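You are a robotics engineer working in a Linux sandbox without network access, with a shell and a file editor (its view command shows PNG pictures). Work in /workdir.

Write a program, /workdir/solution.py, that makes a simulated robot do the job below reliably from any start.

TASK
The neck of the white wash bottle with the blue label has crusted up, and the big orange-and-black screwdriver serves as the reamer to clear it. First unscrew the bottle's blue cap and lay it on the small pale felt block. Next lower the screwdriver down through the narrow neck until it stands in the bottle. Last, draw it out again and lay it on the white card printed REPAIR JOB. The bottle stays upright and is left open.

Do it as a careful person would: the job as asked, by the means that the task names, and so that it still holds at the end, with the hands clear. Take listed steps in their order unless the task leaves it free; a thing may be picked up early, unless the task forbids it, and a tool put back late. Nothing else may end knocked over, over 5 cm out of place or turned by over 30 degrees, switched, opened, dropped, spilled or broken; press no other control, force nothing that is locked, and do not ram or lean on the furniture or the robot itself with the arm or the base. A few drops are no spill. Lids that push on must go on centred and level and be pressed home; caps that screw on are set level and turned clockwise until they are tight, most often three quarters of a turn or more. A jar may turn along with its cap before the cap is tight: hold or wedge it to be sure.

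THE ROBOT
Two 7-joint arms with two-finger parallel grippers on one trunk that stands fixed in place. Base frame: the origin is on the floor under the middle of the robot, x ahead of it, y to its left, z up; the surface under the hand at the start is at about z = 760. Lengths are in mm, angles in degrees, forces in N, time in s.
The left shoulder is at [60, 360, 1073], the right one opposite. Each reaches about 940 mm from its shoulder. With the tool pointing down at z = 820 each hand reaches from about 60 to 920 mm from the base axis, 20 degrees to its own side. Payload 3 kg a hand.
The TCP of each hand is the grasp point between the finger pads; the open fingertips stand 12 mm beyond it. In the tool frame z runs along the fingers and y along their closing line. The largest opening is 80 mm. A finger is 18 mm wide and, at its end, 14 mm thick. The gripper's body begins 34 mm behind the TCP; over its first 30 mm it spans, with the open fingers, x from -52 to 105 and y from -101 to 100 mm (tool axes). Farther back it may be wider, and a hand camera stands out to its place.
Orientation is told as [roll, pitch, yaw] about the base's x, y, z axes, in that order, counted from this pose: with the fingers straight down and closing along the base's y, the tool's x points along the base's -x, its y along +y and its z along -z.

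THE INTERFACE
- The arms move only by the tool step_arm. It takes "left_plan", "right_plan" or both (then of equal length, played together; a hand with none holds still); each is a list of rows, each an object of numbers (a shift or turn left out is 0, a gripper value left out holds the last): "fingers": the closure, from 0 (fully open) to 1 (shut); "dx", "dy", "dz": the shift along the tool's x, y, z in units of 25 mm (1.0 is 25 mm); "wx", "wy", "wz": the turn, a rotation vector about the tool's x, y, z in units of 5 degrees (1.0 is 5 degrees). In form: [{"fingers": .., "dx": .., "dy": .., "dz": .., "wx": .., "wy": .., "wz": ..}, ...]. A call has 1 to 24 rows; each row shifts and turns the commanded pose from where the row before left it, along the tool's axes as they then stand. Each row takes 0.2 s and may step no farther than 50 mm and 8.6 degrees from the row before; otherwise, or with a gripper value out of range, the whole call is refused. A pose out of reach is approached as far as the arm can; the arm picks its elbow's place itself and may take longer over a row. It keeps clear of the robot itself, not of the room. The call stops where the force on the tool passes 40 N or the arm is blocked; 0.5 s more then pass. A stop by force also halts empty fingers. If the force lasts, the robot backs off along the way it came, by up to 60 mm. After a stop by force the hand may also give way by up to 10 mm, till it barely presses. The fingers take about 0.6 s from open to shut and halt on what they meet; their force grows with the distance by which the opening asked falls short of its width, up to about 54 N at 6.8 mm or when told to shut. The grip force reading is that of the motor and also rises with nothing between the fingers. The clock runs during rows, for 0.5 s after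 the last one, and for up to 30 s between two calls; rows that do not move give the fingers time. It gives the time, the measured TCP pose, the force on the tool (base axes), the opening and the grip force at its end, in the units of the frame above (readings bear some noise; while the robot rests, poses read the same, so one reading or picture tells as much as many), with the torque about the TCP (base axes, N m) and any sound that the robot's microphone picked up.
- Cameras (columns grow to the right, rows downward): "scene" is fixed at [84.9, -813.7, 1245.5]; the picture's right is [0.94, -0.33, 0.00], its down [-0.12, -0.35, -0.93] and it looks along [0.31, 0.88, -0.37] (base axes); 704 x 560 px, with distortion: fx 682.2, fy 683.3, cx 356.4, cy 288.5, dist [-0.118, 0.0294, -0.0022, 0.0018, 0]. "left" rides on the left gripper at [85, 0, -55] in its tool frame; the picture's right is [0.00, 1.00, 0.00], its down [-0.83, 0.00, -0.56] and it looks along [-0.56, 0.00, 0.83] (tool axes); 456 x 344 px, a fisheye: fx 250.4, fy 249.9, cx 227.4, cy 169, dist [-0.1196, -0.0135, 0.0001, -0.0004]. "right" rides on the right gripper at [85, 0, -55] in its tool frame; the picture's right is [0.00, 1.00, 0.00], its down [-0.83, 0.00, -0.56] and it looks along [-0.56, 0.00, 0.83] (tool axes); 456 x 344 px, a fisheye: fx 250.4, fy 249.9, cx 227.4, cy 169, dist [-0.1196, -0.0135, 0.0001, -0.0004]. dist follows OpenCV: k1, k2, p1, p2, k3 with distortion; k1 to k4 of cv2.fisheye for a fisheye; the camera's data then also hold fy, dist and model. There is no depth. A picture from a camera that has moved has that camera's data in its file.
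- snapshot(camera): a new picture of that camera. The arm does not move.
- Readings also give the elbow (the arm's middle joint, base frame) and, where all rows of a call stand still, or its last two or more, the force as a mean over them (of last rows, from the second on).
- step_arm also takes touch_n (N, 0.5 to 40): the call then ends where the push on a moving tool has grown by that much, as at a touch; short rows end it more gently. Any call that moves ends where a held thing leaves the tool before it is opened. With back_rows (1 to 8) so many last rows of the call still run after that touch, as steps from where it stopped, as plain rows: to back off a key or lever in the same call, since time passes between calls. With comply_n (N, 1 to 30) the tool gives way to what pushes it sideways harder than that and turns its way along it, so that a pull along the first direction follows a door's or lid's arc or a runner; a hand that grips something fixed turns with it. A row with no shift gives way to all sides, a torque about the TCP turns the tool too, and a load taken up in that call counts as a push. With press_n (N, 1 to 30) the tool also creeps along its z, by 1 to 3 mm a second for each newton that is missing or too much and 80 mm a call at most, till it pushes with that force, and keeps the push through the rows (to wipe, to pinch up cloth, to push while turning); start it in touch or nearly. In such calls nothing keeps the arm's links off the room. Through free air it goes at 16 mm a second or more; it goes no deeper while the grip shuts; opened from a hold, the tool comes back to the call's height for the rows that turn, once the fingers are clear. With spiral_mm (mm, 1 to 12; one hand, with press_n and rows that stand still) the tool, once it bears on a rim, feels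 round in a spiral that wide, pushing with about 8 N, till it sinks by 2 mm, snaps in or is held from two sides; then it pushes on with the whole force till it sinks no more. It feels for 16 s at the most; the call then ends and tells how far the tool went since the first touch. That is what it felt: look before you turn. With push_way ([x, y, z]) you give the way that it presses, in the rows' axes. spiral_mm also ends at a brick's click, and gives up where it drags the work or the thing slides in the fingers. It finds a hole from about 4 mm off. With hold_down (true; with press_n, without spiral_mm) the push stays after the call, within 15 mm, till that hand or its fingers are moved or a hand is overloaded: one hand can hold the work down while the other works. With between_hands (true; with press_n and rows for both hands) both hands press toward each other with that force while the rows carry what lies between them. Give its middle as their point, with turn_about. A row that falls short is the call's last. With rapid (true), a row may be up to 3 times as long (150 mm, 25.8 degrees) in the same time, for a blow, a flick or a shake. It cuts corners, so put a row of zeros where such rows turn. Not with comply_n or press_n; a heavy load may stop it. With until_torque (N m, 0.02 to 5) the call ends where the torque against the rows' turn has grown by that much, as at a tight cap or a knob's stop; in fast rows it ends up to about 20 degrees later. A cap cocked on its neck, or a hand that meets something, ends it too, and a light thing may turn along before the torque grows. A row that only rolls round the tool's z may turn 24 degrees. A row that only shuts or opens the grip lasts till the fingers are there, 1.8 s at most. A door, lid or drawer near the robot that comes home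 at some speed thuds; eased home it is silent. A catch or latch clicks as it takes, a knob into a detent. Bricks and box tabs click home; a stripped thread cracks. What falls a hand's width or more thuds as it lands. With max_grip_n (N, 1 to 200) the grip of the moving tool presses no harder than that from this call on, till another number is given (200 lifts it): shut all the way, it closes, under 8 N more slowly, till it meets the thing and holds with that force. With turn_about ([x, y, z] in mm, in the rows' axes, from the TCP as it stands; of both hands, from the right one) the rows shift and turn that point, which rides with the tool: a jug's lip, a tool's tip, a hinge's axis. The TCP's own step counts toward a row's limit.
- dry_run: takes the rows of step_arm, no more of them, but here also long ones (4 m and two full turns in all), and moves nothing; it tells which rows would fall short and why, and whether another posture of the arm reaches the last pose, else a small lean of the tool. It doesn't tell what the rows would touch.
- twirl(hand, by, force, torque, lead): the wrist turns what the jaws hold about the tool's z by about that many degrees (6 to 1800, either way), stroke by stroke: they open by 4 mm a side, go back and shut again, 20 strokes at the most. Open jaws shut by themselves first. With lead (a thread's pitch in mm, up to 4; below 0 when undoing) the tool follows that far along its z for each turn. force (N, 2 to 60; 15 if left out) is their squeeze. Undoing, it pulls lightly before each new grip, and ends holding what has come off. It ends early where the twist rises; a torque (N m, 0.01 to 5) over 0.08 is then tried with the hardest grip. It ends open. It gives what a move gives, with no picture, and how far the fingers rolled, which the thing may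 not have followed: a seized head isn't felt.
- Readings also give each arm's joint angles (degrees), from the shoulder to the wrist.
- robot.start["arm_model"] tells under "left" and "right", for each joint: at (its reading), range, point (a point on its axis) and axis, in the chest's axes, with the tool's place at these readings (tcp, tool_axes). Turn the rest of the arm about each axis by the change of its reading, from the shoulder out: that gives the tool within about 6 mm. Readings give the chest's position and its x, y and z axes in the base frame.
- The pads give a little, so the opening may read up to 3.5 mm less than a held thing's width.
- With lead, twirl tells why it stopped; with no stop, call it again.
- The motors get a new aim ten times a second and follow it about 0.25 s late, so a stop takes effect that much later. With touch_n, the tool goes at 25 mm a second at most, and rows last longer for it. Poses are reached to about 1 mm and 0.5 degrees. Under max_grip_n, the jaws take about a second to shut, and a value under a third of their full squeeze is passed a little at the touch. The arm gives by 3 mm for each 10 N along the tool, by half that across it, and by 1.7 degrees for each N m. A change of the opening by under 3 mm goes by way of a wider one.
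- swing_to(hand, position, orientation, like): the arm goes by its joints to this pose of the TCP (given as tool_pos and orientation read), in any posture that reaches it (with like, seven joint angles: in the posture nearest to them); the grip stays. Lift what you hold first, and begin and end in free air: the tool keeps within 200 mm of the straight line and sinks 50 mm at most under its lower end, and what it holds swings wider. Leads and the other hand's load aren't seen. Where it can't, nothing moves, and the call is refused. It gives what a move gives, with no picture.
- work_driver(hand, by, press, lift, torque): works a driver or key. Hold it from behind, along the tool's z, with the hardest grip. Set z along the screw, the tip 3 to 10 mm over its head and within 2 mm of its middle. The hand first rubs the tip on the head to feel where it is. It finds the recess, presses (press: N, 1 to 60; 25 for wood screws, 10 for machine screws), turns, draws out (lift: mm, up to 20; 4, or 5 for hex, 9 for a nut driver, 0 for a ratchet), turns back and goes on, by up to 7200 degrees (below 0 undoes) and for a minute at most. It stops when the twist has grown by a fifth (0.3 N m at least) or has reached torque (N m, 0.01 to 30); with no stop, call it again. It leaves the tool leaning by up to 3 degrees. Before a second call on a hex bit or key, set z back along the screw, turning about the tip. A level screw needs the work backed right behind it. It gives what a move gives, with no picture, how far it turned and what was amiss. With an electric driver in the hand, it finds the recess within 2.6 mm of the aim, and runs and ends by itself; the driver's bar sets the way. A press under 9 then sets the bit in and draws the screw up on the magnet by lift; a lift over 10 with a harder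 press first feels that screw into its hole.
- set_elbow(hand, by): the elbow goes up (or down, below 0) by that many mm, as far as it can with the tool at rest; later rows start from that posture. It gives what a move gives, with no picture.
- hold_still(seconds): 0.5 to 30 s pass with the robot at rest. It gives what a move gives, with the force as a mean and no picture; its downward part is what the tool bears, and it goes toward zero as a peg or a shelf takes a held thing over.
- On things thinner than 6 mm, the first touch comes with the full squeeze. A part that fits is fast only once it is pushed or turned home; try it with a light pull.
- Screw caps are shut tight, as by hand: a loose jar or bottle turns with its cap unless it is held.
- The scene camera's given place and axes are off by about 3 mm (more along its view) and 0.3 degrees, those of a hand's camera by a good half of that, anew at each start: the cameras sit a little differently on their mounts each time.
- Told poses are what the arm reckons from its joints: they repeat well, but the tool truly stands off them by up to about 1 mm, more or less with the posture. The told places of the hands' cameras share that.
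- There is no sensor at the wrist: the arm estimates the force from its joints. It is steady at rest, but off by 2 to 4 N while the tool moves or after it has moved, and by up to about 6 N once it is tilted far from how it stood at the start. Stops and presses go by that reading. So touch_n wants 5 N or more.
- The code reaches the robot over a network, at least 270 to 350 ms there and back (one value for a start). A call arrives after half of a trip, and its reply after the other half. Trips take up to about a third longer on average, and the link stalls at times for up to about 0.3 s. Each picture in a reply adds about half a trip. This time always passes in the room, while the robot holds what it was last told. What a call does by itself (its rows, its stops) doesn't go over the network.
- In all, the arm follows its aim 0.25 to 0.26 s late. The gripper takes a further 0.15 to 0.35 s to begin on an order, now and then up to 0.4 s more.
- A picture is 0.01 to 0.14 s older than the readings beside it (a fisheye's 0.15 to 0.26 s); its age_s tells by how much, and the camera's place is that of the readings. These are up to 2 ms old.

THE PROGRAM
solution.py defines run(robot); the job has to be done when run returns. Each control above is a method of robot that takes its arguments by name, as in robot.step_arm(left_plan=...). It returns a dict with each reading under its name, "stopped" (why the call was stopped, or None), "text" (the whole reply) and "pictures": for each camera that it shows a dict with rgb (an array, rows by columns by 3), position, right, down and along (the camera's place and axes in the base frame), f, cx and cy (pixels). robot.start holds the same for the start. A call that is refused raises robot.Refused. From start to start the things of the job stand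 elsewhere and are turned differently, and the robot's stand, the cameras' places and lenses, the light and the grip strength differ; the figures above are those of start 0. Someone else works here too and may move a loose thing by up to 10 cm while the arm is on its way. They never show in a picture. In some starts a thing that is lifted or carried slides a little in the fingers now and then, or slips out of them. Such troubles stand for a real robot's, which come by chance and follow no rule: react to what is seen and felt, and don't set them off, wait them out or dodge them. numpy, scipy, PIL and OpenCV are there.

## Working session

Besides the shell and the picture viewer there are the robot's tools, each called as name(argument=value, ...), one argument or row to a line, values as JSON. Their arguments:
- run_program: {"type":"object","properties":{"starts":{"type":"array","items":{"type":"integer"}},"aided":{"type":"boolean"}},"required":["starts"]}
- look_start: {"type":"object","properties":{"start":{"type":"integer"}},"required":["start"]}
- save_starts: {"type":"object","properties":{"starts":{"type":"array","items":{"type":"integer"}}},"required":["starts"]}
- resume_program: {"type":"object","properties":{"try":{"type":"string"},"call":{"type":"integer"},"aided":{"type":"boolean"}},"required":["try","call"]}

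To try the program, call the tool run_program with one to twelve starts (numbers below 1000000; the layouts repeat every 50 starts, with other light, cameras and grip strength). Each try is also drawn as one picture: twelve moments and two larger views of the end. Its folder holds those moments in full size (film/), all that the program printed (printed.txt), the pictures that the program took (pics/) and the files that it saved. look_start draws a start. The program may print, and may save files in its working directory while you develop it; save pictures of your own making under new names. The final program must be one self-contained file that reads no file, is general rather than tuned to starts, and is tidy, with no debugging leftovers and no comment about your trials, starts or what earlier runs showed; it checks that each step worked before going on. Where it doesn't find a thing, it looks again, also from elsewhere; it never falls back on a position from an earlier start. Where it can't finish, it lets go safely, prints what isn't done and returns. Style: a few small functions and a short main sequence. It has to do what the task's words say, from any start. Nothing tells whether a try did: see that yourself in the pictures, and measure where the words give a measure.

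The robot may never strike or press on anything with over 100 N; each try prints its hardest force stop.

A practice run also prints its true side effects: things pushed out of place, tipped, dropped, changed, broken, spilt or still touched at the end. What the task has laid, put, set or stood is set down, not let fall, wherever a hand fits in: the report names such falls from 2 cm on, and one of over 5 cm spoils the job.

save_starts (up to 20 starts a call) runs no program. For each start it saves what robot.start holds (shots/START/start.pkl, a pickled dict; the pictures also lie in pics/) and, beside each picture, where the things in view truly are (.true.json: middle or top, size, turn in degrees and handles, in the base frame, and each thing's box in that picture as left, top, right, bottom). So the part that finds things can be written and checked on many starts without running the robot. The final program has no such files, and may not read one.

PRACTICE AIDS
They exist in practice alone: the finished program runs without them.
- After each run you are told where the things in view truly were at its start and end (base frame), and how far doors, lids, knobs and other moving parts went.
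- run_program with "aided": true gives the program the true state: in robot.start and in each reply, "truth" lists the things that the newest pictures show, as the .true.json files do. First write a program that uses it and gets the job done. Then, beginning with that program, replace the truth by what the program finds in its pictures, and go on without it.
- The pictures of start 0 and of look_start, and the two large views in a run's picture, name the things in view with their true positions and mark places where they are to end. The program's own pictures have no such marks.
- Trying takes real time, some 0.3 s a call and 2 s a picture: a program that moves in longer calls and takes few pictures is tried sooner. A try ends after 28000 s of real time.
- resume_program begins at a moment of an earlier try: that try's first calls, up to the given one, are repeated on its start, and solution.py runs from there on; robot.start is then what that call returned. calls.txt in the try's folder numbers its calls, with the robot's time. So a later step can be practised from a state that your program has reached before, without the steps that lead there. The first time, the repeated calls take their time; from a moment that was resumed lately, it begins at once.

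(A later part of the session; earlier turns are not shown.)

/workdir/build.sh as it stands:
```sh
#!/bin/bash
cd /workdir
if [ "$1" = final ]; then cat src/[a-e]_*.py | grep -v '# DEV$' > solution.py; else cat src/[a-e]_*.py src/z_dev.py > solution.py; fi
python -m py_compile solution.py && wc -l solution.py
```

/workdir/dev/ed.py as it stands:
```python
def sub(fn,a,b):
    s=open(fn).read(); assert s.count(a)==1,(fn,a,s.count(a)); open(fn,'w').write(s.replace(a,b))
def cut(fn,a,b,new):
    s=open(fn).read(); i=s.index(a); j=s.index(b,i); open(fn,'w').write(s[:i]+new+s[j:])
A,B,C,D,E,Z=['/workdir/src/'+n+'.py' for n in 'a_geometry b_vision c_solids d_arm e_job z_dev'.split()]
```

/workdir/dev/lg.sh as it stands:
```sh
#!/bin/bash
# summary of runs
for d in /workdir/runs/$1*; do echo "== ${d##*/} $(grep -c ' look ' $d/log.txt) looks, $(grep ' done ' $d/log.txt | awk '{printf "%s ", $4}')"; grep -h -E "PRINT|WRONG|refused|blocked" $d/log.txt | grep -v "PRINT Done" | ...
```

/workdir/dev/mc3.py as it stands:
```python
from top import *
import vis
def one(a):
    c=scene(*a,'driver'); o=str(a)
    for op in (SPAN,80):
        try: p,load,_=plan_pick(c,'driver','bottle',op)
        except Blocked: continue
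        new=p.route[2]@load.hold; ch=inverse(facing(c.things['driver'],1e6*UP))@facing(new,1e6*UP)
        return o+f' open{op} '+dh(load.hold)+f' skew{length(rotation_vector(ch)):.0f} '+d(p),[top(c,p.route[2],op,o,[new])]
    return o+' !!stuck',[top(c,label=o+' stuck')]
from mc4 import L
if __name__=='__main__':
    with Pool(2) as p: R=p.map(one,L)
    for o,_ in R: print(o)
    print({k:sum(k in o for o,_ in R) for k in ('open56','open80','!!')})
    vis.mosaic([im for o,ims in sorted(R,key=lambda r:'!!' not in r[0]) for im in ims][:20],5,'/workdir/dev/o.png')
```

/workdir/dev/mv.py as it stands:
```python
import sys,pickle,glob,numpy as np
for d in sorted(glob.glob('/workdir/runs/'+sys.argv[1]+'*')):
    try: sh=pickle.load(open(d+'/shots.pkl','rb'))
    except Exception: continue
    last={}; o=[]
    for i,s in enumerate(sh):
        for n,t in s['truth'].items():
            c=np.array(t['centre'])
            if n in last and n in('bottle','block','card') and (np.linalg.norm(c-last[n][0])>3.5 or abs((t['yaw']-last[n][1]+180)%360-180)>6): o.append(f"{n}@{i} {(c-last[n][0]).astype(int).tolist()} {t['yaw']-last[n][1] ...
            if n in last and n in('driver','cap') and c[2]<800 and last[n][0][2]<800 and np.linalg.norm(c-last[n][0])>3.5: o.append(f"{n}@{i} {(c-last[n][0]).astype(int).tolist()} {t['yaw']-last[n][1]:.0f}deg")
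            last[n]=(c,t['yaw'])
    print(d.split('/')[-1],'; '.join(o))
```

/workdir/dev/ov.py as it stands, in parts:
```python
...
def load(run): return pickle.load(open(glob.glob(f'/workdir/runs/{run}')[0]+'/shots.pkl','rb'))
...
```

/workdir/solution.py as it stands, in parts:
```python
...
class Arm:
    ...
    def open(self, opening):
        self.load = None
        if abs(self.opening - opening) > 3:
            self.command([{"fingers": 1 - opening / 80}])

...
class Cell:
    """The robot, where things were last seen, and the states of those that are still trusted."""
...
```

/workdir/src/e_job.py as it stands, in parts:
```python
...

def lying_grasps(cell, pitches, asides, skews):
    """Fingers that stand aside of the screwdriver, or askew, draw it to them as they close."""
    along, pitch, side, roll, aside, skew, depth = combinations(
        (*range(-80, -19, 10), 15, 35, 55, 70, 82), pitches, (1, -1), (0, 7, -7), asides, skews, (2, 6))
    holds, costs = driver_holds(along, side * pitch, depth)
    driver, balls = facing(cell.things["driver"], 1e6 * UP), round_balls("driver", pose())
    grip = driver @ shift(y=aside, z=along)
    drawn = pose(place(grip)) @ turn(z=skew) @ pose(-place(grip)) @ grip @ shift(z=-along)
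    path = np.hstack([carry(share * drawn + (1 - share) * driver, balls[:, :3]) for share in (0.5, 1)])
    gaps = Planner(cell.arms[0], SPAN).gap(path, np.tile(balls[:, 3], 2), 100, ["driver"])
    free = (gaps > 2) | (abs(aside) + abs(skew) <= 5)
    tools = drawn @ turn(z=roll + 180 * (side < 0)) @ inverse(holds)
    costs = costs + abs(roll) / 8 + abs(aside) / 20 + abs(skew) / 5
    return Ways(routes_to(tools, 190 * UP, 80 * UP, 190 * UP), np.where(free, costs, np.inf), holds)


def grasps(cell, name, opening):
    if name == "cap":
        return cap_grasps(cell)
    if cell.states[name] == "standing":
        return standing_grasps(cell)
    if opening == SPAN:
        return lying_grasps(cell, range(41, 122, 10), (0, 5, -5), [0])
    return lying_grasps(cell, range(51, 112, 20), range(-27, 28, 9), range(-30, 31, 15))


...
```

```bash
cd /workdir; grep -n -E "PRINT|gauge|enter|recognise driver|grip" runs/023_start124/log.txt | cut -c1-220 | head -60; grep -n -B6 -A6 "force" runs/021_start113/log.txt | cut -c1-200 | grep -v "^--" | head -60
```

```text
1:  0.6 enter L cost 7.88 [567.3 200.0 1155.0 | -0 -167 -0] gap 388.94 links 72.97 [14 3 2 101 3 89 16]
7:  1.4 enter L cost 6.93 [462.8 280.3 994.5 | -0 -142 -0] gap 135.62 links 72.96 [4 5 4 122 5 90 7]
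13:  3.6 recognise driver 1.14 lying [368.7 129.0 773.0 | 24 -91 23] 1
16:  5.8 enter L cost 7.11 [382.4 90.3 1011.6 | -0 -162 -0] gap 174.17 links 72.92 [22 -10 13 136 13 68 28]
23: 11.7 enter L cost 4.72 [384.4 -62.2 822.2 | 129 -0 125] gap 9.48 links 52.06 [57 39 16 131 -112 93 -14]
31: 12.0 enter R cost 3.41 [390.4 -62.2 919.5 | 69 -166 0] gap 12.81 links 29.37 [-52 42 92 143 -55 55 35]
51: 12.8 grip left 58.90
58: 13.0 grip right 30.80
71: 13.5 enter R cost 2.40 [330.8 363.0 799.5 | -119 -135 -0] gap 25.10 links 67.10 [44 73 47 59 -50 66 -190]
95: 19.1 enter L cost 2.85 [412.5 154.2 777.5 | 42 -159 6] gap 12.09 links 72.83 [18 19 10 146 24 26 35]
102: 19.5 recognise driver 2.45 lying [368.0 129.7 773.0 | 25 -91 23] 1
106: 19.9 recognise driver 1.05 lying [388.1 74.2 773.0 | 30 -90 28] 1
108: 20.0 PRINT While trying to stand the screwdriver in the bottle: a thing has moved.
110: 22.5 enter L cost 2.67 [428.3 104.1 777.6 | 55 -165 3] gap 12.02 links 72.76 [10 23 21 144 -8 17 74]
113: 22.8 recognise driver 1.15 lying [410.5 41.1 773.0 | 29 -90 28] 1
115: 22.9 PRINT While trying to stand the screwdriver in the bottle: a thing has moved.
116: 23.4 enter L cost 7.13 [418.8 41.1 1009.6 | -0 -162 -0] gap 87.06 links 72.97 [10 1 28 125 11 69 32]
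119: 24.5 recognise driver 2.28 lying [410.8 39.4 773.0 | 29 -90 28] 1
121: 26.6 enter L cost 4.25 [443.1 62.8 777.1 | -54 168 2] gap 12.00 links 72.74 [29 25 7 138 -23 17 93]
125: 26.9 recognise driver 1.83 lying [408.8 40.7 773.0 | 29 -90 28] 1
129: 27.3 recognise driver 1.55 lying [408.6 41.0 773.0 | 28 -90 27] 1
133: 27.4 grip left 31.60
135: 28.0 enter R cost 7.95 [298.6 -60.7 1129.5 | 170 -0 59] gap 40.23 links 72.17 [37 -46 24 157 -20 46 -112]
143: 28.7 enter R cost 9.29 [290.8 250.0 994.5 | -162 -29 -56] gap 45.46 links 22.49 [26 25 53 114 -73 51 -77]
146: 32.7 enter R cost 11.87 [269.7 52.3 984.0 | -29 166 3] gap 32.74 links 65.71 [27 -14 38 148 -0 35 46]
154: 33.5 enter R cost 9.82 [333.4 -113.9 1005.6 | 61 -166 2] gap 57.44 links 72.69 [17 -28 25 154 14 55 -9]
159: 34.4 enter L cost 2.77 [387.5 -60.6 957.0 | 90 52 -91] gap 13.38 links 61.64 [-1 27 32 129 82 80 -151]
165: 34.5 enter R cost 6.59 [489.7 -185.3 1037.3 | -42 -90 -37] gap 63.44 links 72.83 [-8 20 7 115 53 111 37]
172: 34.7 gauge L [385.3 -64.2 1038.2 | -157 -88 3] 0.54 hold [40.6 -0.4 3.4 | 2 90 0] was [40.0 0.0 1.3 | 0 91 0]
179: 35.0 gauge L [386.5 -62.2 1039.2 | -146 -105 0] 0.57 hold [40.6 -0.0 3.4 | -8 89 -10] was [40.6 -0.4 3.4 | 1 90 -1]
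186: 35.3 recognise driver 1.96 standing [385.1 -60.1 917.0 | -166 69 2] 1
189: 36.8 enter R cost 3.19 [385.9 -60.6 967.0 | -41 -98 -31] gap 12.00 links 72.84 [6 15 13 131 58 91 32]
195: 37.4 recognise driver 2.13 standing [387.0 -62.4 917.0 | 166 -69 -1] 2
199: 38.0 recognise driver 2.26 standing [386.8 -61.8 917.0 | 165 -68 0] 2
203: 38.1 grip right 30.40
205: 38.5 enter L cost 8.01 [249.5 -170.2 979.5 | 170 -0 59] gap 41.84 links 72.93 [37 11 43 125 -59 56 -62]
211: 41.6 enter R cost 8.44 [322.7 -138.3 777.6 | 121 121 -13] gap 6.54 links 56.08 [-62 -34 122 155 54 28 99]
225: 43.1 recognise driver 2.33 lying [320.6 -186.1 773.0 | 72 -71 68] 1
230: 43.7 enter L cost 7.49 [395.0 -61.8 1146.6 | -0 -162 -0] gap 212.82 links 72.96 [2 5 46 102 10 87 47]
239: 45.3 recognise driver 1.66 lying [321.1 -186.0 773.0 | 71 -72 67] 1
247: 46.9 PRINT Done.
88- 14.6 swing R [324 260 970] [20 46 61 93 -43 68 -183] off 0.71 
89- 14.6 look 11 R t 118.20
90- 14.8 recognise block 2.82 lying [323.3 262.5 760.0 | 0 0 154] 1
91- 14.8    err [-2.7, 1.5, 0.0]
92- 14.8 slide R [323 263 874] miss 0.82 0.44 [23 52 55 94 -49 60 -181] F [0 -0 0] 
93- 14.9 slide R [323 263 806] miss 1.17 0.25 [26 58 50 93 -52 55 -179] F [-0 0 1] 
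94: 14.9 slide R [323 263 786] miss 11.14 0.25 [27 59 49 93 -53 54 -179] F [0 0 2] stopped in row 11 (right hand): the force on the tool changed by as much as was asked; the commanded pose now lies on
95- 14.9 lower right True -1.90
96- 14.9 slide R [323 263 890] miss 0.71 0.21 [23 51 55 94 -47 61 -181] F [-1 0 -0] 
97- 14.9 look 12 R t 130.00
98- 15.0 recognise cap 2.42 on block [322.5 258.5 785.0 | 0 0 0] 1
99- 15.0    err [-1.5, 0.5, 0.0]
100- 15.0 done open_bottle 130.00
109- 18.0    err [-0.5, -0.6, 0.0]
110- 18.1 slide L [386 168 856] miss 1.24 0.27 [4 2 24 152 16 38 30] F [-1 -1 1] 
111- 18.1 look 14 L t 150.70
112- 18.4 recognise driver 2.11 lying [355.6 158.4 773.0 | 13 -92 13] 1
113- 18.4    err [-1.4, -1.6, 0.0]
114- 18.5 slide L [385 167 856] miss 0.98 0.11 [4 2 24 152 17 38 30] F [0 -1 0] 
115: 18.5 slide L [385 167 776] miss 0.76 0.39 [6 18 21 150 10 25 33] F [-1 -1 1] stopped in row 16 (left hand): the force on the tool passed its limit at 40 N (the readings are from after the stop); 
116- 18.5 PRINT While trying to stand the screwdriver in the bottle: the left hand met something on its way to the driver.
117- 18.5 slide L [385 167 856] miss 0.85 0.30 [4 2 24 152 17 38 30] F [1 -1 1] 
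118- 18.5 slide L [384 168 966] miss 0.64 0.35 [4 -15 22 149 19 59 30] F [-1 -2 -0] 
119- 19.1 enter L cost 6.84 [363.9 158.4 1009.6 | -0 -162 -0] gap 181.45 links 72.92 [7 -19 22 145 16 70 19]
120- 19.2 swing L [364 158 1010] [7 -19 22 145 16 70 19] off 0.46 
121- 19.2 look 15 L t 162.50
184- 27.8    err [0.3, -1.0, 0.0]
185- 27.8 look 26 L t 221.80
186- 27.9 gauge L [435.3 -87.5 1038.8 | -155 -91 -1] 0.40 hold [29.9 -1.2 9.7 | 11 69 13] was [29.7 -1.0 9.8 | 12 68 14]
187- 27.9    true {'centre': [437.0, -86.0, 1041.0], 'size': [204.0, 34.0, 31.0], 'yaw': 56.0, 'tilt': 86, 'foot_top_z': [937.0, 1144.0], 'handles': [[435.0, -91.0, 1097.0]]}
188- 27.9 slide L [434 -89 1070] miss 0.91 0.23 [19 2 18 130 88 58 -128] F [0 -4 1] 
189- 27.9 slide L [434 -89 954] miss 1.25 0.40 [20 16 18 129 94 56 -144] F [-1 -4 0] 
190: 27.9 slide L [434 -89 935] miss 11.59 0.40 [20 17 18 129 95 56 -146] F [0 -2 2] stopped in row 10 (left hand): the force on the tool changed by as much as was asked; the commanded pose now lies o
191- 27.9 lower left True -1.42
192- 27.9 slide L [446 -41 948] miss 0.48 0.16 [16 14 16 133 90 60 -145] F [-1 -4 2] 
193- 28.0 look 27 R t 236.90
194- 28.4 recognise driver 1.82 standing [435.8 -91.1 917.0 | 163 -68 3] 1
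195- 28.4    err [0.8, -3.1, 0.0]
196- 28.4 done stand_driver 236.90
224- 35.4 swing L [341 -139 968] [78 12 -17 120 4 50 -47] off 4.76 
225- 35.4 look 31 L t 279.10
226- 35.8 recognise card 1.50 lying [331.3 -167.4 760.0 | 0 0 88] 1
227- 35.8    err [-3.7, 2.6, 0.0]
228- 35.8 slide L [341 -137 858] miss 0.76 0.50 [76 24 -16 122 10 36 -53] F [-0 -0 0] 
229- 35.8 slide L [341 -137 784] miss 1.29 0.34 [74 33 -12 121 12 28 -55] F [0 -0 -0] 
230: 35.8 slide L [341 -137 765] miss 11.52 0.25 [74 34 -13 121 14 27 -56] F [-0 -1 -1] stopped in row 9 (left hand): the force on the tool changed by as much as was asked; the commanded pose now lies
231- 35.8 lower left True -1.52
232- 35.8 slide L [341 -137 878] miss 0.26 0.42 [76 21 -16 122 7 39 -51] F [-1 -2 -1] 
233- 35.8 look 32 L t 291.60
234- 36.2 recognise driver 2.17 lying [324.7 -182.0 773.0 | 58 -79 56] 1
235- 36.2    err [-3.3, 3.0, -0.0]
236- 36.6 recognise card 1.78 lying [331.6 -167.2 760.0 | 0 0 90] 1
```

```bash
cd /workdir/dev; cat > e1.py <<'EOF'
from ed import *
sub(E,'def lying_grasps(cell, pitches, asides, skews):','def lying_grasps(cell, pitches, depths, asides, skews):')
sub(E,'pitches, (1, -1), (0, 7, -7), asides, skews, (2, 6))','pitches, (1, -1), (0, 7, -7), asides, skews, depths)')
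sub(E,'range(41, 122, 10), (0, 5, -5), [0])','range(41, 122, 10), (2, 6), (0, 5, -5), [0])')
sub(E,'range(51, 112, 20), range(-27, 28, 9), range(-30, 31, 15))','range(51, 112, 20), (2, 6, 8), range(-27, 28, 9), range(-30, 31, 15))')
EOF
python e1.py; cd ..; ./build.sh; cd dev; time python mc3.py | cut -c1-100
```

```text
1300 solution.py
(59, 0) open80 (t55 p-91) skew15 R c22.8 g6
(1, 0) open80 (t-85 p51) skew15 L c18.7 g3
(1, 5) open80 (t70 p-91) skew0 R c17.5 g10
(2, 2) !!stuck
(2, 6) open80 (t70 p91) skew15 L c17.7 g10
(3, 4) open80 (t-82 p71) skew15 L c17.2 g3
(3, 7) open80 (t-50 p91) skew0 R c12.8 g4
(4, 2) open80 (t-82 p71) skew15 L c16.3 g4
(4, 4) open80 (t-82 p71) skew15 L c16.7 g4
(4, 7) open80 (t-70 p91) skew0 R c15.5 g3
(5, 1) open80 (t-71 p71) skew30 R c11.5 g10
(6, 1) open80 (t82 p91) skew15 L c20.9 g7
(7, 1) open80 (t-30 p91) skew15 L c14.7 g6
(7, 3) open80 (t73 p111) skew15 R c23.7 g6
(9, 1) open80 (t-75 p51) skew30 L c18.2 g6
(9, 2) open80 (t70 p91) skew0 L c18.5 g5
(9, 3) open80 (t-53 p71) skew15 L c15.3 g3
(9, 5) open80 (t-71 p51) skew30 L c16.4 g5
(9, 6) open80 (t-53 p71) skew0 L c9.5 g6
(9, 7) open80 (t-53 p71) skew0 L c9.5 g6
(12, 4) open80 (t-30 p91) skew15 L c16.8 g4
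(14, 1) open80 (t82 p91) skew15 L c20.4 g7
(16, 3) open80 (t82 p91) skew0 L c19.9 g4
(16, 5) open80 (t73 p111) skew0 L c17.9 g7
(17, 0) open80 (t82 p91) skew0 L c15.9 g9
(17, 1) open80 (t82 p91) skew0 L c20.9 g4
(17, 5) open80 (t70 p91) skew0 L c15.8 g9
(18, 4) open80 (t-72 p71) skew15 R c15.6 g5
(21, 3) open80 (t82 p91) skew15 R c19.7 g8
(21, 5) open80 (t15 p91) skew15 R c19.2 g7
(22, 5) open80 (t82 p91) skew15 R c20.2 g9
(22, 6) open80 (t82 p91) skew15 R c22.0 g7
(22, 7) open80 (t82 p91) skew15 R c19.0 g13
(25, 0) open80 (t-85 p51) skew15 R c15.1 g8
(26, 4) open80 (t-61 p71) skew0 L c9.2 g4
(30, 2) open80 (t-85 p51) skew15 L c18.7 g4
(30, 3) open80 (t70 p91) skew15 L c19.6 g7
(30, 4) open80 (t70 p91) skew15 L c17.3 g11
(31, 1) open80 (t70 p91) skew15 L c18.5 g9
(31, 6) !!stuck
(33, 5) open80 (t82 p-91) skew0 L c22.2 g4
{'open56': 0, 'open80': 39, '!!': 2}
real	3m49.313s
user	6m40.263s
sys	0m10.049s
```

run_program(
  starts=[126,118],
  aided=true,
)

```text
start 126: the program ran to its end; ended at 241 s after 114 calls; force stops 0; side effects: none; picture: runs/025_start126/film.png
truly, at the start (base frame, mm): board wash bottle middle [493.0, -88.0, 839.0], turned 42.0 degrees; felt polishing block middle [345.0, 156.0, 772.0], turned 46.0 degrees; cross screwdriver middle [493.0, 137.0, 775.0], turned 84.0 degrees; wash bottle top [493.0, -88.0, 764.0], turned 42.0 degrees; index card middle [378.0, 23.0, 761.0], turned 77.0 degrees; ultrasonic bath lid middle [629.0, 70.0, 883.0], turned to -0.0 degrees (shut 0.0, open 105.0); blue bottle cap middle [493.0, -88.0, 913.0], turned 42.0 degrees; steel ultrasonic bath middle [630.0, 70.0, 820.0], turned 90.0 degrees; curing box lid middle [630.0, 340.0, 836.0], turned to -0.0 degrees (shut 0.0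, open 105.0); ultrasonic bath key middle [576.0, 40.0, 787.0], slid to -0.0 (shut 0.0, open 2.0); curing box key middle [566.0, 310.0, 785.0], slid to -0.0 (shut 0.0, open 2.0); white UV curing box middle [630.0, 340.0, 794.0], turned 90.0 degrees; screen heater key middle [554.0, -230.0, 788.0], slid to -0.0 (shut 0.0, open 2.0); blue screen heater middle [630.0, -200.0, 800.0], turned 90.0 degrees; cracked screen middle [465.0, -230.0, 768.0], turned 94.0 degrees; red broken phone middle [465.0, -230.0, 763.0], turned 94.0 degrees
truly, at the end (base frame, mm): board wash bottle middle [493.0, -87.0, 839.0], turned 42.0 degrees; felt polishing block middle [345.0, 156.0, 772.0], turned 46.0 degrees; cross screwdriver middle [369.0, 10.0, 774.0], turned -105.0 degrees; wash bottle top [493.0, -87.0, 764.0], turned 42.0 degrees; index card middle [378.0, 23.0, 761.0], turned 77.0 degrees
truly, parts that move: ultrasonic bath lid turns from 0 (shut) to 105 (open) degrees: -0 at the start, -0 to -0 on the way, -0 at the end; curing box lid turns from 0 (shut) to 105 (open) degrees: -0 at the start, -0 to -0 on the way, -0 at the end; ultrasonic bath key slides from 0 (shut) to 2 (open) mm: -0 at the start, -0 to -0 on the way, -0 at the end; curing box key slides from 0 (shut) to 2 (open) mm: -0 at the start, -0 to -0 on the way, -0 at the end; screen heater key slides from 0 (shut) to 2 (open) mm: -0 at the start, -0 to -0 on the way, -0 at the end; battery charger key slides from 0 (shut) to 2 (open) mm: -0 at the start, -0 to -0 on the way, -0 at the end; mics drawer slides from 0 (shut) to 95 (open) mm: 0 at the start, 0 to 0 on the way, 0 at the end; top bench drawer slides from 0 (shut) to 360 (open) mm: 0 at the start, 0 to 0 on the way, 0 at the end
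Done.

start 118: the program ran to its end; ended at 224 s after 99 calls; force stops 0; side effects: none; picture: runs/025_start118/film.png
truly, at the start (base frame, mm): board wash bottle middle [322.0, 165.0, 839.0], turned -65.0 degrees; felt polishing block middle [318.0, 276.0, 772.0], turned -112.0 degrees; cross screwdriver middle [431.0, 90.0, 775.0], turned -78.0 degrees; wash bottle top [322.0, 165.0, 764.0], turned -65.0 degrees; index card middle [321.0, -13.0, 761.0], turned -76.0 degrees; ultrasonic bath lid middle [579.0, 70.0, 883.0], turned to -0.0 degrees (shut 0.0, open 105.0); blue bottle cap middle [322.0, 165.0, 913.0], turned -65.0 degrees; clear glass guard middle [425.0, 350.0, 769.0], turned 87.0 degrees; gold phone middle [425.0, 350.0, 764.0], turned 87.0 degrees; curing box lid middle [580.0, 340.0, 836.0], turned to -0.0 degrees (shut 0.0, open 105.0); steel ultrasonic bath middle [580.0, 70.0, 820.0], turned 90.0 degrees; curing box key middle [516.0, 310.0, 785.0], slid to -0.0 (shut 0.0, open 2.0); steel ultrasonic bath plug middle [823.0, 70.0, 860.0], turned -90.0 degrees; ultrasonic bath key middle [526.0, 40.0, 787.0], slid to -0.0 (shut 0.0, open 2.0); white UV curing box middle [580.0, 340.0, 794.0], turned 90.0 degrees; toothbrush middle [440.0, 550.0, 768.0], turned 90.0 degrees
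truly, at the end (base frame, mm): board wash bottle middle [323.0, 165.0, 839.0], turned -65.0 degrees; felt polishing block middle [318.0, 276.0, 772.0], turned -112.0 degrees; cross screwdriver middle [319.0, 4.0, 774.0], turned 99.0 degrees; wash bottle top [323.0, 165.0, 764.0], turned -65.0 degrees; index card middle [321.0, -13.0, 761.0], turned -76.0 degrees; mics drawer middle [727.0, -444.0, 944.0], slid to 0.0 (shut 0.0, open 95.0); ports drawer middle [727.0, -527.0, 944.0], slid to 0.0 (shut 0.0, open 95.0)
truly, parts that move: ultrasonic bath lid turns from 0 (shut) to 105 (open) degrees: -0 at the start, -0 to -0 on the way, -0 at the end; curing box lid turns from 0 (shut) to 105 (open) degrees: -0 at the start, -0 to -0 on the way, -0 at the end; curing box key slides from 0 (shut) to 2 (open) mm: -0 at the start, -0 to -0 on the way, -0 at the end; ultrasonic bath key slides from 0 (shut) to 2 (open) mm: -0 at the start, -0 to -0 on the way, -0 at the end; battery charger key slides from 0 (shut) to 2 (open) mm: -0 at the start, -0 to -0 on the way, -0 at the end; mics drawer slides from 0 (shut) to 95 (open) mm: 0 at the start, 0 to 0 on the way, 0 at the end; ports drawer slides from 0 (shut) to 95 (open) mm: 0 at the start, 0 to 0 on the way, 0 at the end; screen heater key slides from 0 (shut) to 2 (open) mm: -0 at the start, -0 to -0 on the way, -0 at the end
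Done.
```

```bash
cd /workdir; dev/lg.sh 025; python dev/mv.py 025; grep -E "enter|grip|PRINT|lower|gauge" runs/025_start126/log.txt | cut -c1-200
```

```text
== 025_start118 23 looks, 112.30 164.50 207.80 213.90 223.70 
== 025_start126 25 looks, 129.10 186.50 225.40 230.70 240.40 
025_start118 
025_start126 
  0.6 enter L cost 7.80 [567.3 200.0 1155.0 | -0 -167 -0] gap 388.94 links 73.22 [11 3 5 101 3 89 16]
  1.4 enter L cost 6.92 [427.1 329.9 1011.6 | -0 -162 -0] gap 197.82 links 73.07 [-6 -16 9 143 4 71 1]
  5.3 enter L cost 6.95 [427.1 139.9 1011.6 | -0 -162 -0] gap 174.17 links 73.18 [4 -8 23 134 12 70 21]
  7.4 enter L cost 7.18 [427.1 -30.1 1011.6 | -0 -162 -0] gap 174.17 links 73.19 [14 10 31 115 8 70 41]
  9.7 enter L cost 4.82 [485.9 -89.1 822.2 | 129 -0 125] gap 9.48 links 51.09 [55 43 7 119 -119 83 -19]
  9.9 enter R cost 2.98 [491.9 -89.1 919.5 | 23 -178 0] gap 12.81 links 43.15 [-49 53 85 130 -62 64 58]
 10.5 grip left 57.80
 10.6 grip right 30.50
 11.1 enter R cost 1.70 [342.8 156.0 799.5 | -126 -129 -0] gap 38.50 links 72.37 [14 47 48 114 -52 44 -177]
 13.8 lower right True -1.30
 17.3 enter L cost 12.92 [475.4 55.7 782.5 | -121 -111 -35] gap 4.41 links 52.76 [22 32 20 122 -50 50 -14]
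 18.2 grip left 31.50
 18.9 enter L cost 1.73 [493.6 -80.9 999.9 | 116 67 -68] gap 33.05 links 73.03 [5 22 29 113 60 63 -124]
 19.0 enter R cost 6.64 [352.0 -5.2 1037.3 | 118 -32 104] gap 94.09 links 73.20 [21 10 57 135 -77 102 -35]
 19.2 gauge L [496.8 -91.1 1038.6 | 151 86 2] 0.51 hold [70.1 7.6 47.5 | -5 59 4] was [70.0 0.0 44.8 | 0 61 0]
 19.5 gauge L [490.3 -87.2 1038.2 | -161 -81 1] 0.52 hold [69.7 7.4 47.7 | -2 59 9] was [70.1 7.6 47.5 | -5 59 3]
 19.5 lower left True -0.16
 21.4 enter R cost 3.57 [491.5 -86.8 967.0 | 117 -48 87] gap 12.00 links 73.03 [12 20 44 129 -81 92 -34]
 23.2 grip right 30.00
 23.5 enter R cost 2.13 [384.1 55.8 777.6 | 135 107 -14] gap 15.38 links 72.68 [18 37 34 120 -37 45 -178]
 23.8 lower right True 6.38
 25.0 enter R cost 7.28 [480.4 -83.3 1146.6 | 178 -0 28] gap 213.67 links 72.93 [-8 -24 40 131 7 52 -152]
 28.0 PRINT Done.
```

View /workdir/runs/025_start126/film.png

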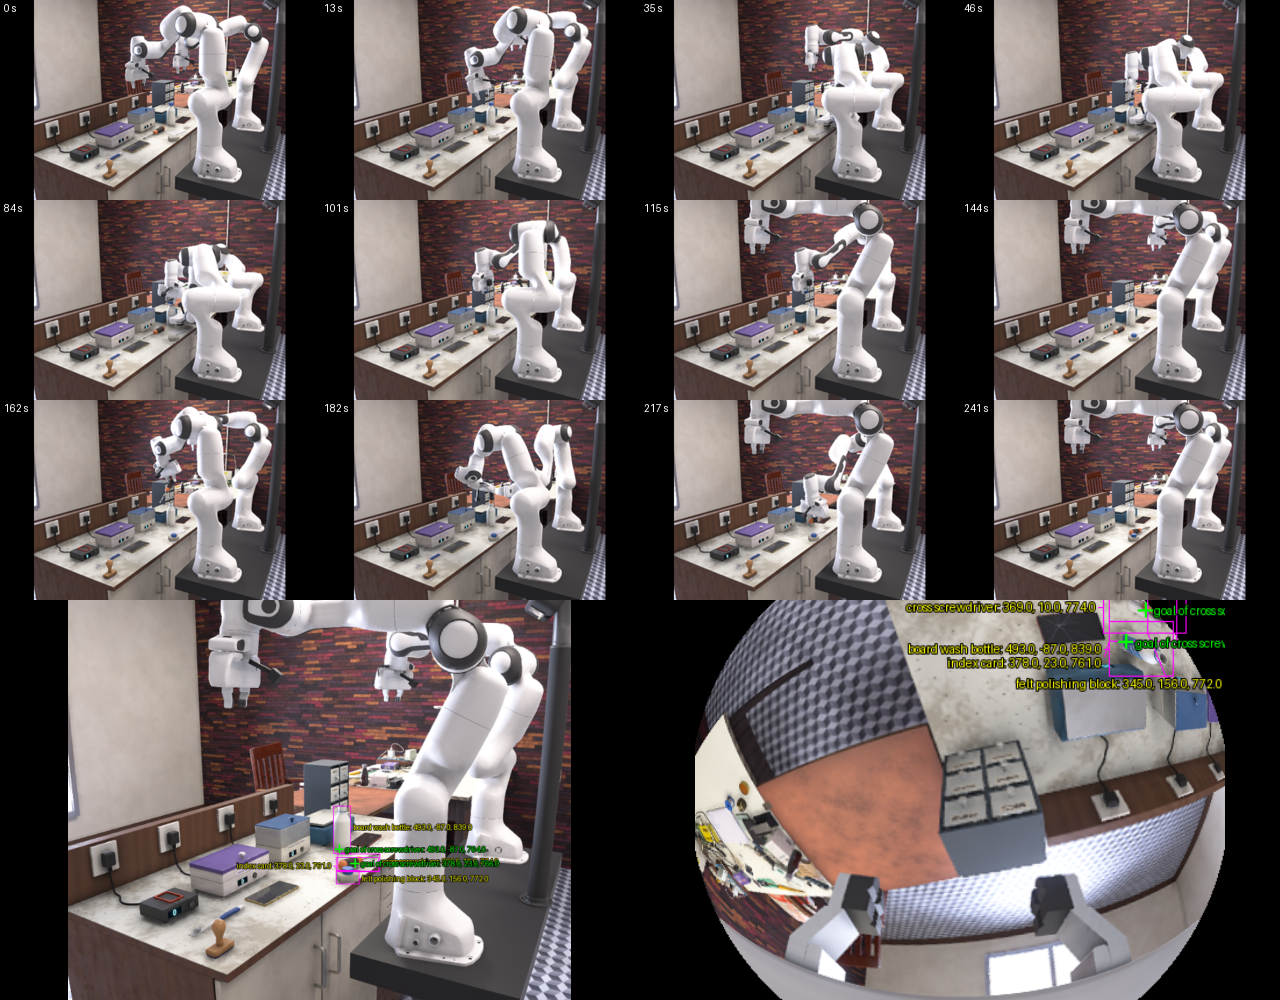

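```bash
cd /workdir; grep -n -E "look 1[3-7] |PRINT" runs/023_start126/log.txt | head -12; sed -n 55,80p runs/023_start126/calls.txt | cut -c1-160; ls runs | tail -30
```

```text
107: 20.9 look 13 L t 155.30
111: 21.3 look 14 L t 157.80
116: 21.8 PRINT While trying to stand the screwdriver in the bottle: the left hand met something on its way to the driver.
121: 22.4 look 15 L t 169.20
124: 29.4 PRINT While trying to stand the screwdriver in the bottle: there is no way to pick up the driver.
127: 30.1 look 16 L t 178.50
130: 36.9 PRINT While trying to stand the screwdriver in the bottle: there is no way to pick up the driver.
132: 37.4 look 17 L t 178.50
135: 44.6 PRINT While trying to stand the screwdriver in the bottle: there is no way to pick up the driver.
141: 52.4 PRINT While trying to stand the screwdriver in the bottle: there is no way to pick up the driver.
147: 59.6 PRINT While trying to stand the screwdriver in the bottle: there is no way to pick up the driver.
153: 66.6 PRINT While trying to stand the screwdriver in the bottle: there is no way to pick up the driver.
55 137.2 s step_arm
56 138.8 s step_arm
57 139.1 s snapshot
58 143.6 s step_arm
59 145.0 s step_arm
60 147.3 s swing_to
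61 149.5 s swing_to
62 151.7 s swing_to
63 153.3 s swing_to
64 155.3 s swing_to
65 155.6 s snapshot
66 157.8 s step_arm
67 158.0 s snapshot
68 159.6 s step_arm
69 163.4 s step_arm
70 164.8 s step_arm
71 166.3 s step_arm
72 169.2 s swing_to
73 169.5 s snapshot
74 178.5 s swing_to
75 178.8 s snapshot
76 186.5 s snapshot
77 194.8 s step_arm
78 195.7 s snapshot
79 204.0 s step_arm
80 204.8 s snapshot
019_start103
020_start103
021_start102
021_start107
021_start108
021_start109
021_start110
021_start111
021_start112
021_start113
021_start114
021_start115
021_start116
021_start117
022_start117
023_start118
023_start119
023_start120
023_start121
023_start122
023_start123
023_start124
023_start125
023_start126
023_start127
023_start128
023_start129
024_start118
025_start118
025_start126
```

```bash
cd /workdir; sed -n 104,124p runs/023_start126/log.txt | cut -c1-260
```

```text
 20.8 swing R [512 -259 1523] [-8 -26 22 93 -23 74 -24] off 0.45 
 20.8 swing R [476 -472 1278] [-15 -25 0 115 0 85 0] off 0.20 
 20.9 swing L [475 55 973] [21 8 23 124 -31 64 -33] off 0.35 
 20.9 look 13 L t 155.30
 21.2 recognise driver 1.81 lying [493.2 138.1 773.0 | -76 -68 -73] 1
 21.2    err [0.2, 1.1, 0.0]
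 21.3 slide L [478 57 863] miss 1.02 0.25 [22 21 20 125 -40 54 -23] F [-0 -1 2] 
 21.3 look 14 L t 157.80
 21.7 recognise driver 1.78 lying [492.3 138.1 773.0 | -76 -68 -72] 1
 21.7    err [-0.7, 1.1, 0.0]
 21.8 slide L [478 57 863] miss 1.02 0.52 [22 21 20 125 -40 54 -23] F [2 -1 -0] 
 21.8 slide L [478 57 783] miss 15.57 0.21 [24 29 17 123 -46 50 -16] F [0 1 1] stopped in row 15 (left hand): the force on the tool changed by as much as was asked; the commanded pose now lies on the row's line, as far along as the tool got
 21.8 PRINT While trying to stand the screwdriver in the bottle: the left hand met something on its way to the driver.
 21.8 slide L [478 57 863] miss 0.36 0.10 [23 21 20 125 -40 54 -22] F [1 -1 -0] 
 21.8 slide L [475 55 973] miss 1.01 0.38 [21 8 23 124 -31 64 -33] F [1 -1 0] 
 22.4 enter L cost 7.27 [500.5 138.1 1009.6 | -0 -162 -0] gap 126.17 links 73.22 [10 4 14 121 7 72 21]
 22.4 swing L [501 138 1010] [12 4 13 121 7 72 21] off 1.56 
 22.4 look 15 L t 169.20
 23.6 recognise driver 1.20 lying [515.6 87.4 773.0 | -77 -68 -73] 1
 23.6    err [-1.4, -0.6, 0.0]
 29.4 PRINT While trying to stand the screwdriver in the bottle: there is no way to pick up the driver.
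```

resume_program(
  try="023_start126",
  call=73,
  aided=true,
)

```text
start 126: the program ran to its end; ended at 1295 s after 483 calls; force stops 0; side effects: none; picture: runs/026_start126/film.png
truly, at the start (base frame, mm): board wash bottle middle [493.0, -88.0, 839.0], turned 42.0 degrees; felt polishing block middle [345.0, 156.0, 772.0], turned 46.0 degrees; cross screwdriver middle [493.0, 137.0, 775.0], turned 84.0 degrees; wash bottle top [493.0, -88.0, 764.0], turned 42.0 degrees; index card middle [378.0, 23.0, 761.0], turned 77.0 degrees; ultrasonic bath lid middle [629.0, 70.0, 883.0], turned to -0.0 degrees (shut 0.0, open 105.0); blue bottle cap middle [493.0, -88.0, 913.0], turned 42.0 degrees; steel ultrasonic bath middle [630.0, 70.0, 820.0], turned 90.0 degrees; curing box lid middle [630.0, 340.0, 836.0], turned to -0.0 degrees (shut 0.0, open 105.0); ultrasonic bath key middle [576.0, 40.0, 787.0], slid to -0.0 (shut 0.0, open 2.0); curing box key middle [566.0, 310.0, 785.0], slid to -0.0 (shut 0.0, open 2.0); white UV curing box middle [630.0, 340.0, 794.0], turned 90.0 degrees; screen heater key middle [554.0, -230.0, 788.0], slid to -0.0 (shut 0.0, open 2.0); blue screen heater middle [630.0, -200.0, 800.0], turned 90.0 degrees; cracked screen middle [465.0, -230.0, 768.0], turned 94.0 degrees; red broken phone middle [465.0, -230.0, 763.0], turned 94.0 degrees
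truly, at the end (base frame, mm): board wash bottle middle [494.0, -87.0, 839.0], turned 43.0 degrees; felt polishing block middle [345.0, 156.0, 772.0], turned 46.0 degrees; cross screwdriver middle [517.0, 88.0, 775.0], turned 84.0 degrees; wash bottle top [494.0, -87.0, 764.0], turned 43.0 degrees; index card middle [378.0, 23.0, 761.0], turned 77.0 degrees
truly, parts that move: ultrasonic bath lid turns from 0 (shut) to 105 (open) degrees: -0 at the start, -0 to -0 on the way, -0 at the end; curing box lid turns from 0 (shut) to 105 (open) degrees: -0 at the start, -0 to -0 on the way, -0 at the end; ultrasonic bath key slides from 0 (shut) to 2 (open) mm: -0 at the start, -0 to -0 on the way, -0 at the end; curing box key slides from 0 (shut) to 2 (open) mm: -0 at the start, -0 to -0 on the way, -0 at the end; screen heater key slides from 0 (shut) to 2 (open) mm: -0 at the start, -0 to -0 on the way, -0 at the end; battery charger key slides from 0 (shut) to 2 (open) mm: -0 at the start, -0 to -0 on the way, -0 at the end; mics drawer slides from 0 (shut) to 95 (open) mm: 0 at the start, 0 to 0 on the way, 0 at the end; top bench drawer slides from 0 (shut) to 360 (open) mm: 0 at the start, 0 to 0 on the way, 0 at the end
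While trying to unscrew the cap and lay it on the felt block: cannot find the block.
While trying to unscrew the cap and lay it on the felt block: cannot find the block.
While trying to unscrew the cap and lay it on the felt block: cannot find the block.
While trying to unscrew the cap and lay it on the felt block: cannot find the block.
While trying to unscrew the cap and lay it on the felt block: cannot find the block.
While trying to unscrew the cap and lay it on the felt block: cannot find the block.
While trying to unscrew the cap and lay it on the felt block: cannot find the block.
While trying to unscrew the cap and lay it on the felt block: cannot find the block.
While trying to unscrew the cap and lay it on the felt block: cannot find the block.
Not done: unscrew the cap and lay it on the felt block; stand the screwdriver in the bottle; draw the screwdriver out and lay it on the card; see that everything is still in its place
```

```bash
cd /workdir; cat > dev/seed.py <<'EOF'
# append a seed of known things to the dev solution.py, for resumed tries
import sys,pickle,glob,numpy as np
sh=pickle.load(open(glob.glob(f'/workdir/runs/{sys.argv[1]}*')[0]+'/shots.pkl','rb'))[int(sys.argv[2])]
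T={k:np.round(v,4).tolist() for k,v in sh['things'].items()}
open('/workdir/solution.py','a').write(f'''
_init = Cell.__init__
def _seeded(self, robot):
    _init(self, robot)
    self.things.update({{k: np.array(v) for k, v in {T}.items()}})
    self.states.update({{k: v for k, v in {sh['states']}.items() if k != 'driver'}})
Cell.__init__ = _seeded
''')
EOF
./build.sh; python dev/seed.py 023_start126 15; tail -c 600 solution.py
```

```text
1300 solution.py
], [0.0, 0.0, 1.0, 760.0], [0.0, 0.0, 0.0, 1.0]], 'driver': [[0.0055, 0.9944, 0.1052, 492.2707], [0.052, -0.1053, 0.9931, 138.1285], [0.9986, 0.0, -0.0523, 773.0], [0.0, 0.0, 0.0, 1.0]], 'bottle': [[0.0, -1.0, 0.0, 492.7347], [1.0, 0.0, 0.0, -84.7521], [0.0, 0.0, 1.0, 760.0], [0.0, 0.0, 0.0, 1.0]], 'cap': [[1.0, 0.0, 0.0, 339.9951], [0.0, 1.0, 0.0, 161.5203], [0.0, 0.0, 1.0, 785.0], [0.0, 0.0, 0.0, 1.0]]}.items()})
    self.states.update({k: v for k, v in {'bath': 'shut', 'card': 'lying', 'block': 'lying', 'bottle': 'open', 'cap': 'on block'}.items() if k != 'driver'})
Cell.__init__ = _seeded
```

resume_program(
  try="023_start126",
  call=73,
  aided=true,
)

```text
start 126: the program ran to its end; ended at 328 s after 75 calls; force stops 0; side effects: none; picture: runs/027_start126/film.png
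truly, at the start (base frame, mm): board wash bottle middle [493.0, -88.0, 839.0], turned 42.0 degrees; felt polishing block middle [345.0, 156.0, 772.0], turned 46.0 degrees; cross screwdriver middle [493.0, 137.0, 775.0], turned 84.0 degrees; wash bottle top [493.0, -88.0, 764.0], turned 42.0 degrees; index card middle [378.0, 23.0, 761.0], turned 77.0 degrees; ultrasonic bath lid middle [629.0, 70.0, 883.0], turned to -0.0 degrees (shut 0.0, open 105.0); blue bottle cap middle [493.0, -88.0, 913.0], turned 42.0 degrees; steel ultrasonic bath middle [630.0, 70.0, 820.0], turned 90.0 degrees; curing box lid middle [630.0, 340.0, 836.0], turned to -0.0 degrees (shut 0.0, open 105.0); ultrasonic bath key middle [576.0, 40.0, 787.0], slid to -0.0 (shut 0.0, open 2.0); curing box key middle [566.0, 310.0, 785.0], slid to -0.0 (shut 0.0, open 2.0); white UV curing box middle [630.0, 340.0, 794.0], turned 90.0 degrees; screen heater key middle [554.0, -230.0, 788.0], slid to -0.0 (shut 0.0, open 2.0); blue screen heater middle [630.0, -200.0, 800.0], turned 90.0 degrees; cracked screen middle [465.0, -230.0, 768.0], turned 94.0 degrees; red broken phone middle [465.0, -230.0, 763.0], turned 94.0 degrees
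truly, at the end (base frame, mm): board wash bottle middle [494.0, -87.0, 839.0], turned 43.0 degrees; felt polishing block middle [345.0, 156.0, 772.0], turned 46.0 degrees; cross screwdriver middle [372.0, 42.0, 770.0], turned 77.0 degrees; wash bottle top [494.0, -87.0, 764.0], turned 43.0 degrees; index card middle [378.0, 23.0, 761.0], turned 77.0 degrees
truly, parts that move: ultrasonic bath lid turns from 0 (shut) to 105 (open) degrees: -0 at the start, -0 to -0 on the way, -0 at the end; curing box lid turns from 0 (shut) to 105 (open) degrees: -0 at the start, -0 to -0 on the way, -0 at the end; ultrasonic bath key slides from 0 (shut) to 2 (open) mm: -0 at the start, -0 to -0 on the way, -0 at the end; curing box key slides from 0 (shut) to 2 (open) mm: -0 at the start, -0 to -0 on the way, -0 at the end; screen heater key slides from 0 (shut) to 2 (open) mm: -0 at the start, -0 to -0 on the way, -0 at the end; battery charger key slides from 0 (shut) to 2 (open) mm: -0 at the start, -0 to -0 on the way, -0 at the end; mics drawer slides from 0 (shut) to 95 (open) mm: 0 at the start, 0 to 0 on the way, 0 at the end; cameras drawer slides from 0 (shut) to 95 (open) mm: 0 at the start, 0 to 0 on the way, 0 at the end
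Done.
```

```bash
cd /workdir; ./build.sh; grep -E "enter|grip|PRINT|lower|gauge|true|WRONG" runs/027_start126/log.txt | cut -c1-220; cat dev/sh.py; grep -c " look " runs/027_start126/log.txt
```

```text
1300 solution.py
  0.6 enter L cost 6.82 [500.5 138.1 1009.6 | -0 -162 -0] gap 126.17 links 73.22 [12 4 13 121 7 72 21]
 13.6 enter L cost 20.97 [498.5 173.8 776.7 | 116 134 -4] gap 6.90 links 73.01 [15 24 7 141 3 13 -63]
 16.4 grip left 5.00
 17.1 enter L cost 2.27 [434.5 226.5 776.7 | 114 136 -4] gap 15.23 links 73.05 [10 17 9 155 8 6 -69]
 17.2 lower left True -1.49
 20.3 enter L cost 2.74 [454.9 90.8 777.5 | -110 -126 -15] gap 12.09 links 72.94 [23 27 12 131 -29 38 -22]
 21.3 grip left 32.50
 22.0 enter L cost 1.88 [493.2 -82.9 967.7 | 96 73 -68] gap 24.77 links 73.04 [12 22 21 120 85 59 -138]
 22.1 enter R cost 7.17 [398.4 -128.7 1118.0 | -33 150 8] gap 48.29 links 72.37 [12 -43 23 157 19 38 -4]
 22.3 gauge L [488.4 -88.3 1043.7 | 142 107 -3] 0.41 hold [42.2 -3.3 21.3 | 0 69 1] was [47.3 0.0 18.3 | 0 71 0]
 22.3    true {'centre': [494.0, -83.0, 1042.0], 'size': [204.0, 34.0, 31.0], 'yaw': 65.0, 'tilt': 88, 'foot_top_z': [939.0, 1144.0], 'handles': [[493.0, -85.0, 1098.0]]}
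 22.5 gauge L [495.7 -87.1 1038.8 | 138 113 2] 0.50 hold [42.1 -1.7 21.7 | -4 69 -2] was [42.2 -3.3 21.3 | -0 69 0]
 22.5    true {'centre': [499.0, -81.0, 1037.0], 'size': [204.0, 34.0, 31.0], 'yaw': 74.0, 'tilt': 85, 'foot_top_z': [934.0, 1140.0], 'handles': [[498.0, -86.0, 1093.0]]}
 22.6 lower left True 2.40
 25.1 enter R cost 3.97 [487.2 -91.4 966.1 | -47 -96 -53] gap 12.00 links 73.04 [-1 20 12 125 67 87 24]
 27.0 grip right 32.80
 27.3 enter R cost 1.95 [369.6 -5.8 777.6 | -106 133 11] gap 13.38 links 73.00 [33 24 15 147 11 -1 -41]
 27.9 lower right True 1.58
 28.3    WRONG driver [372.0 42.0 773.0 | -62 77 58] lying {'name': 'cross screwdriver', 'centre': [372.0, 42.0, 770.0], 'size': [204.0, 34.0, 31.0], 'yaw': 77.0, 'tilt': 173, 'foot_top_z': [743.0, 797.0], 'handles': [[3
 29.5 enter L cost 7.25 [390.6 39.6 1013.4 | -0 -162 -0] gap 134.19 links 73.20 [11 -4 28 129 14 69 32]
 32.0 enter R cost 7.20 [505.2 -84.8 1146.6 | -0 -162 -0] gap 213.67 links 73.23 [15 4 14 101 8 91 28]
 36.0 PRINT Done.
import sys,pickle; sys.path.insert(0,'/workdir/dev')
from vis import *
import glob
run=sys.argv[1]; d=glob.glob(f'/workdir/runs/{run}*')[0] if not run.startswith('/') else run
sh=pickle.load(open(d+'/shots.pkl','rb'))
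idx=[int(a) for a in sys.argv[2:]] or range(len(sh))
ims=[]
for i in idx:
    im=sh[i]['pic']['rgb'].copy(); cv2.putText(im,str(i)+sh[i]['cam'][0],(3,18),0,.6,(255,255,0),2); ims.append(im)
mosaic(ims,min(3,len(ims)) if len(ims)<10 else 4,'/workdir/dev/o.png')
17
```

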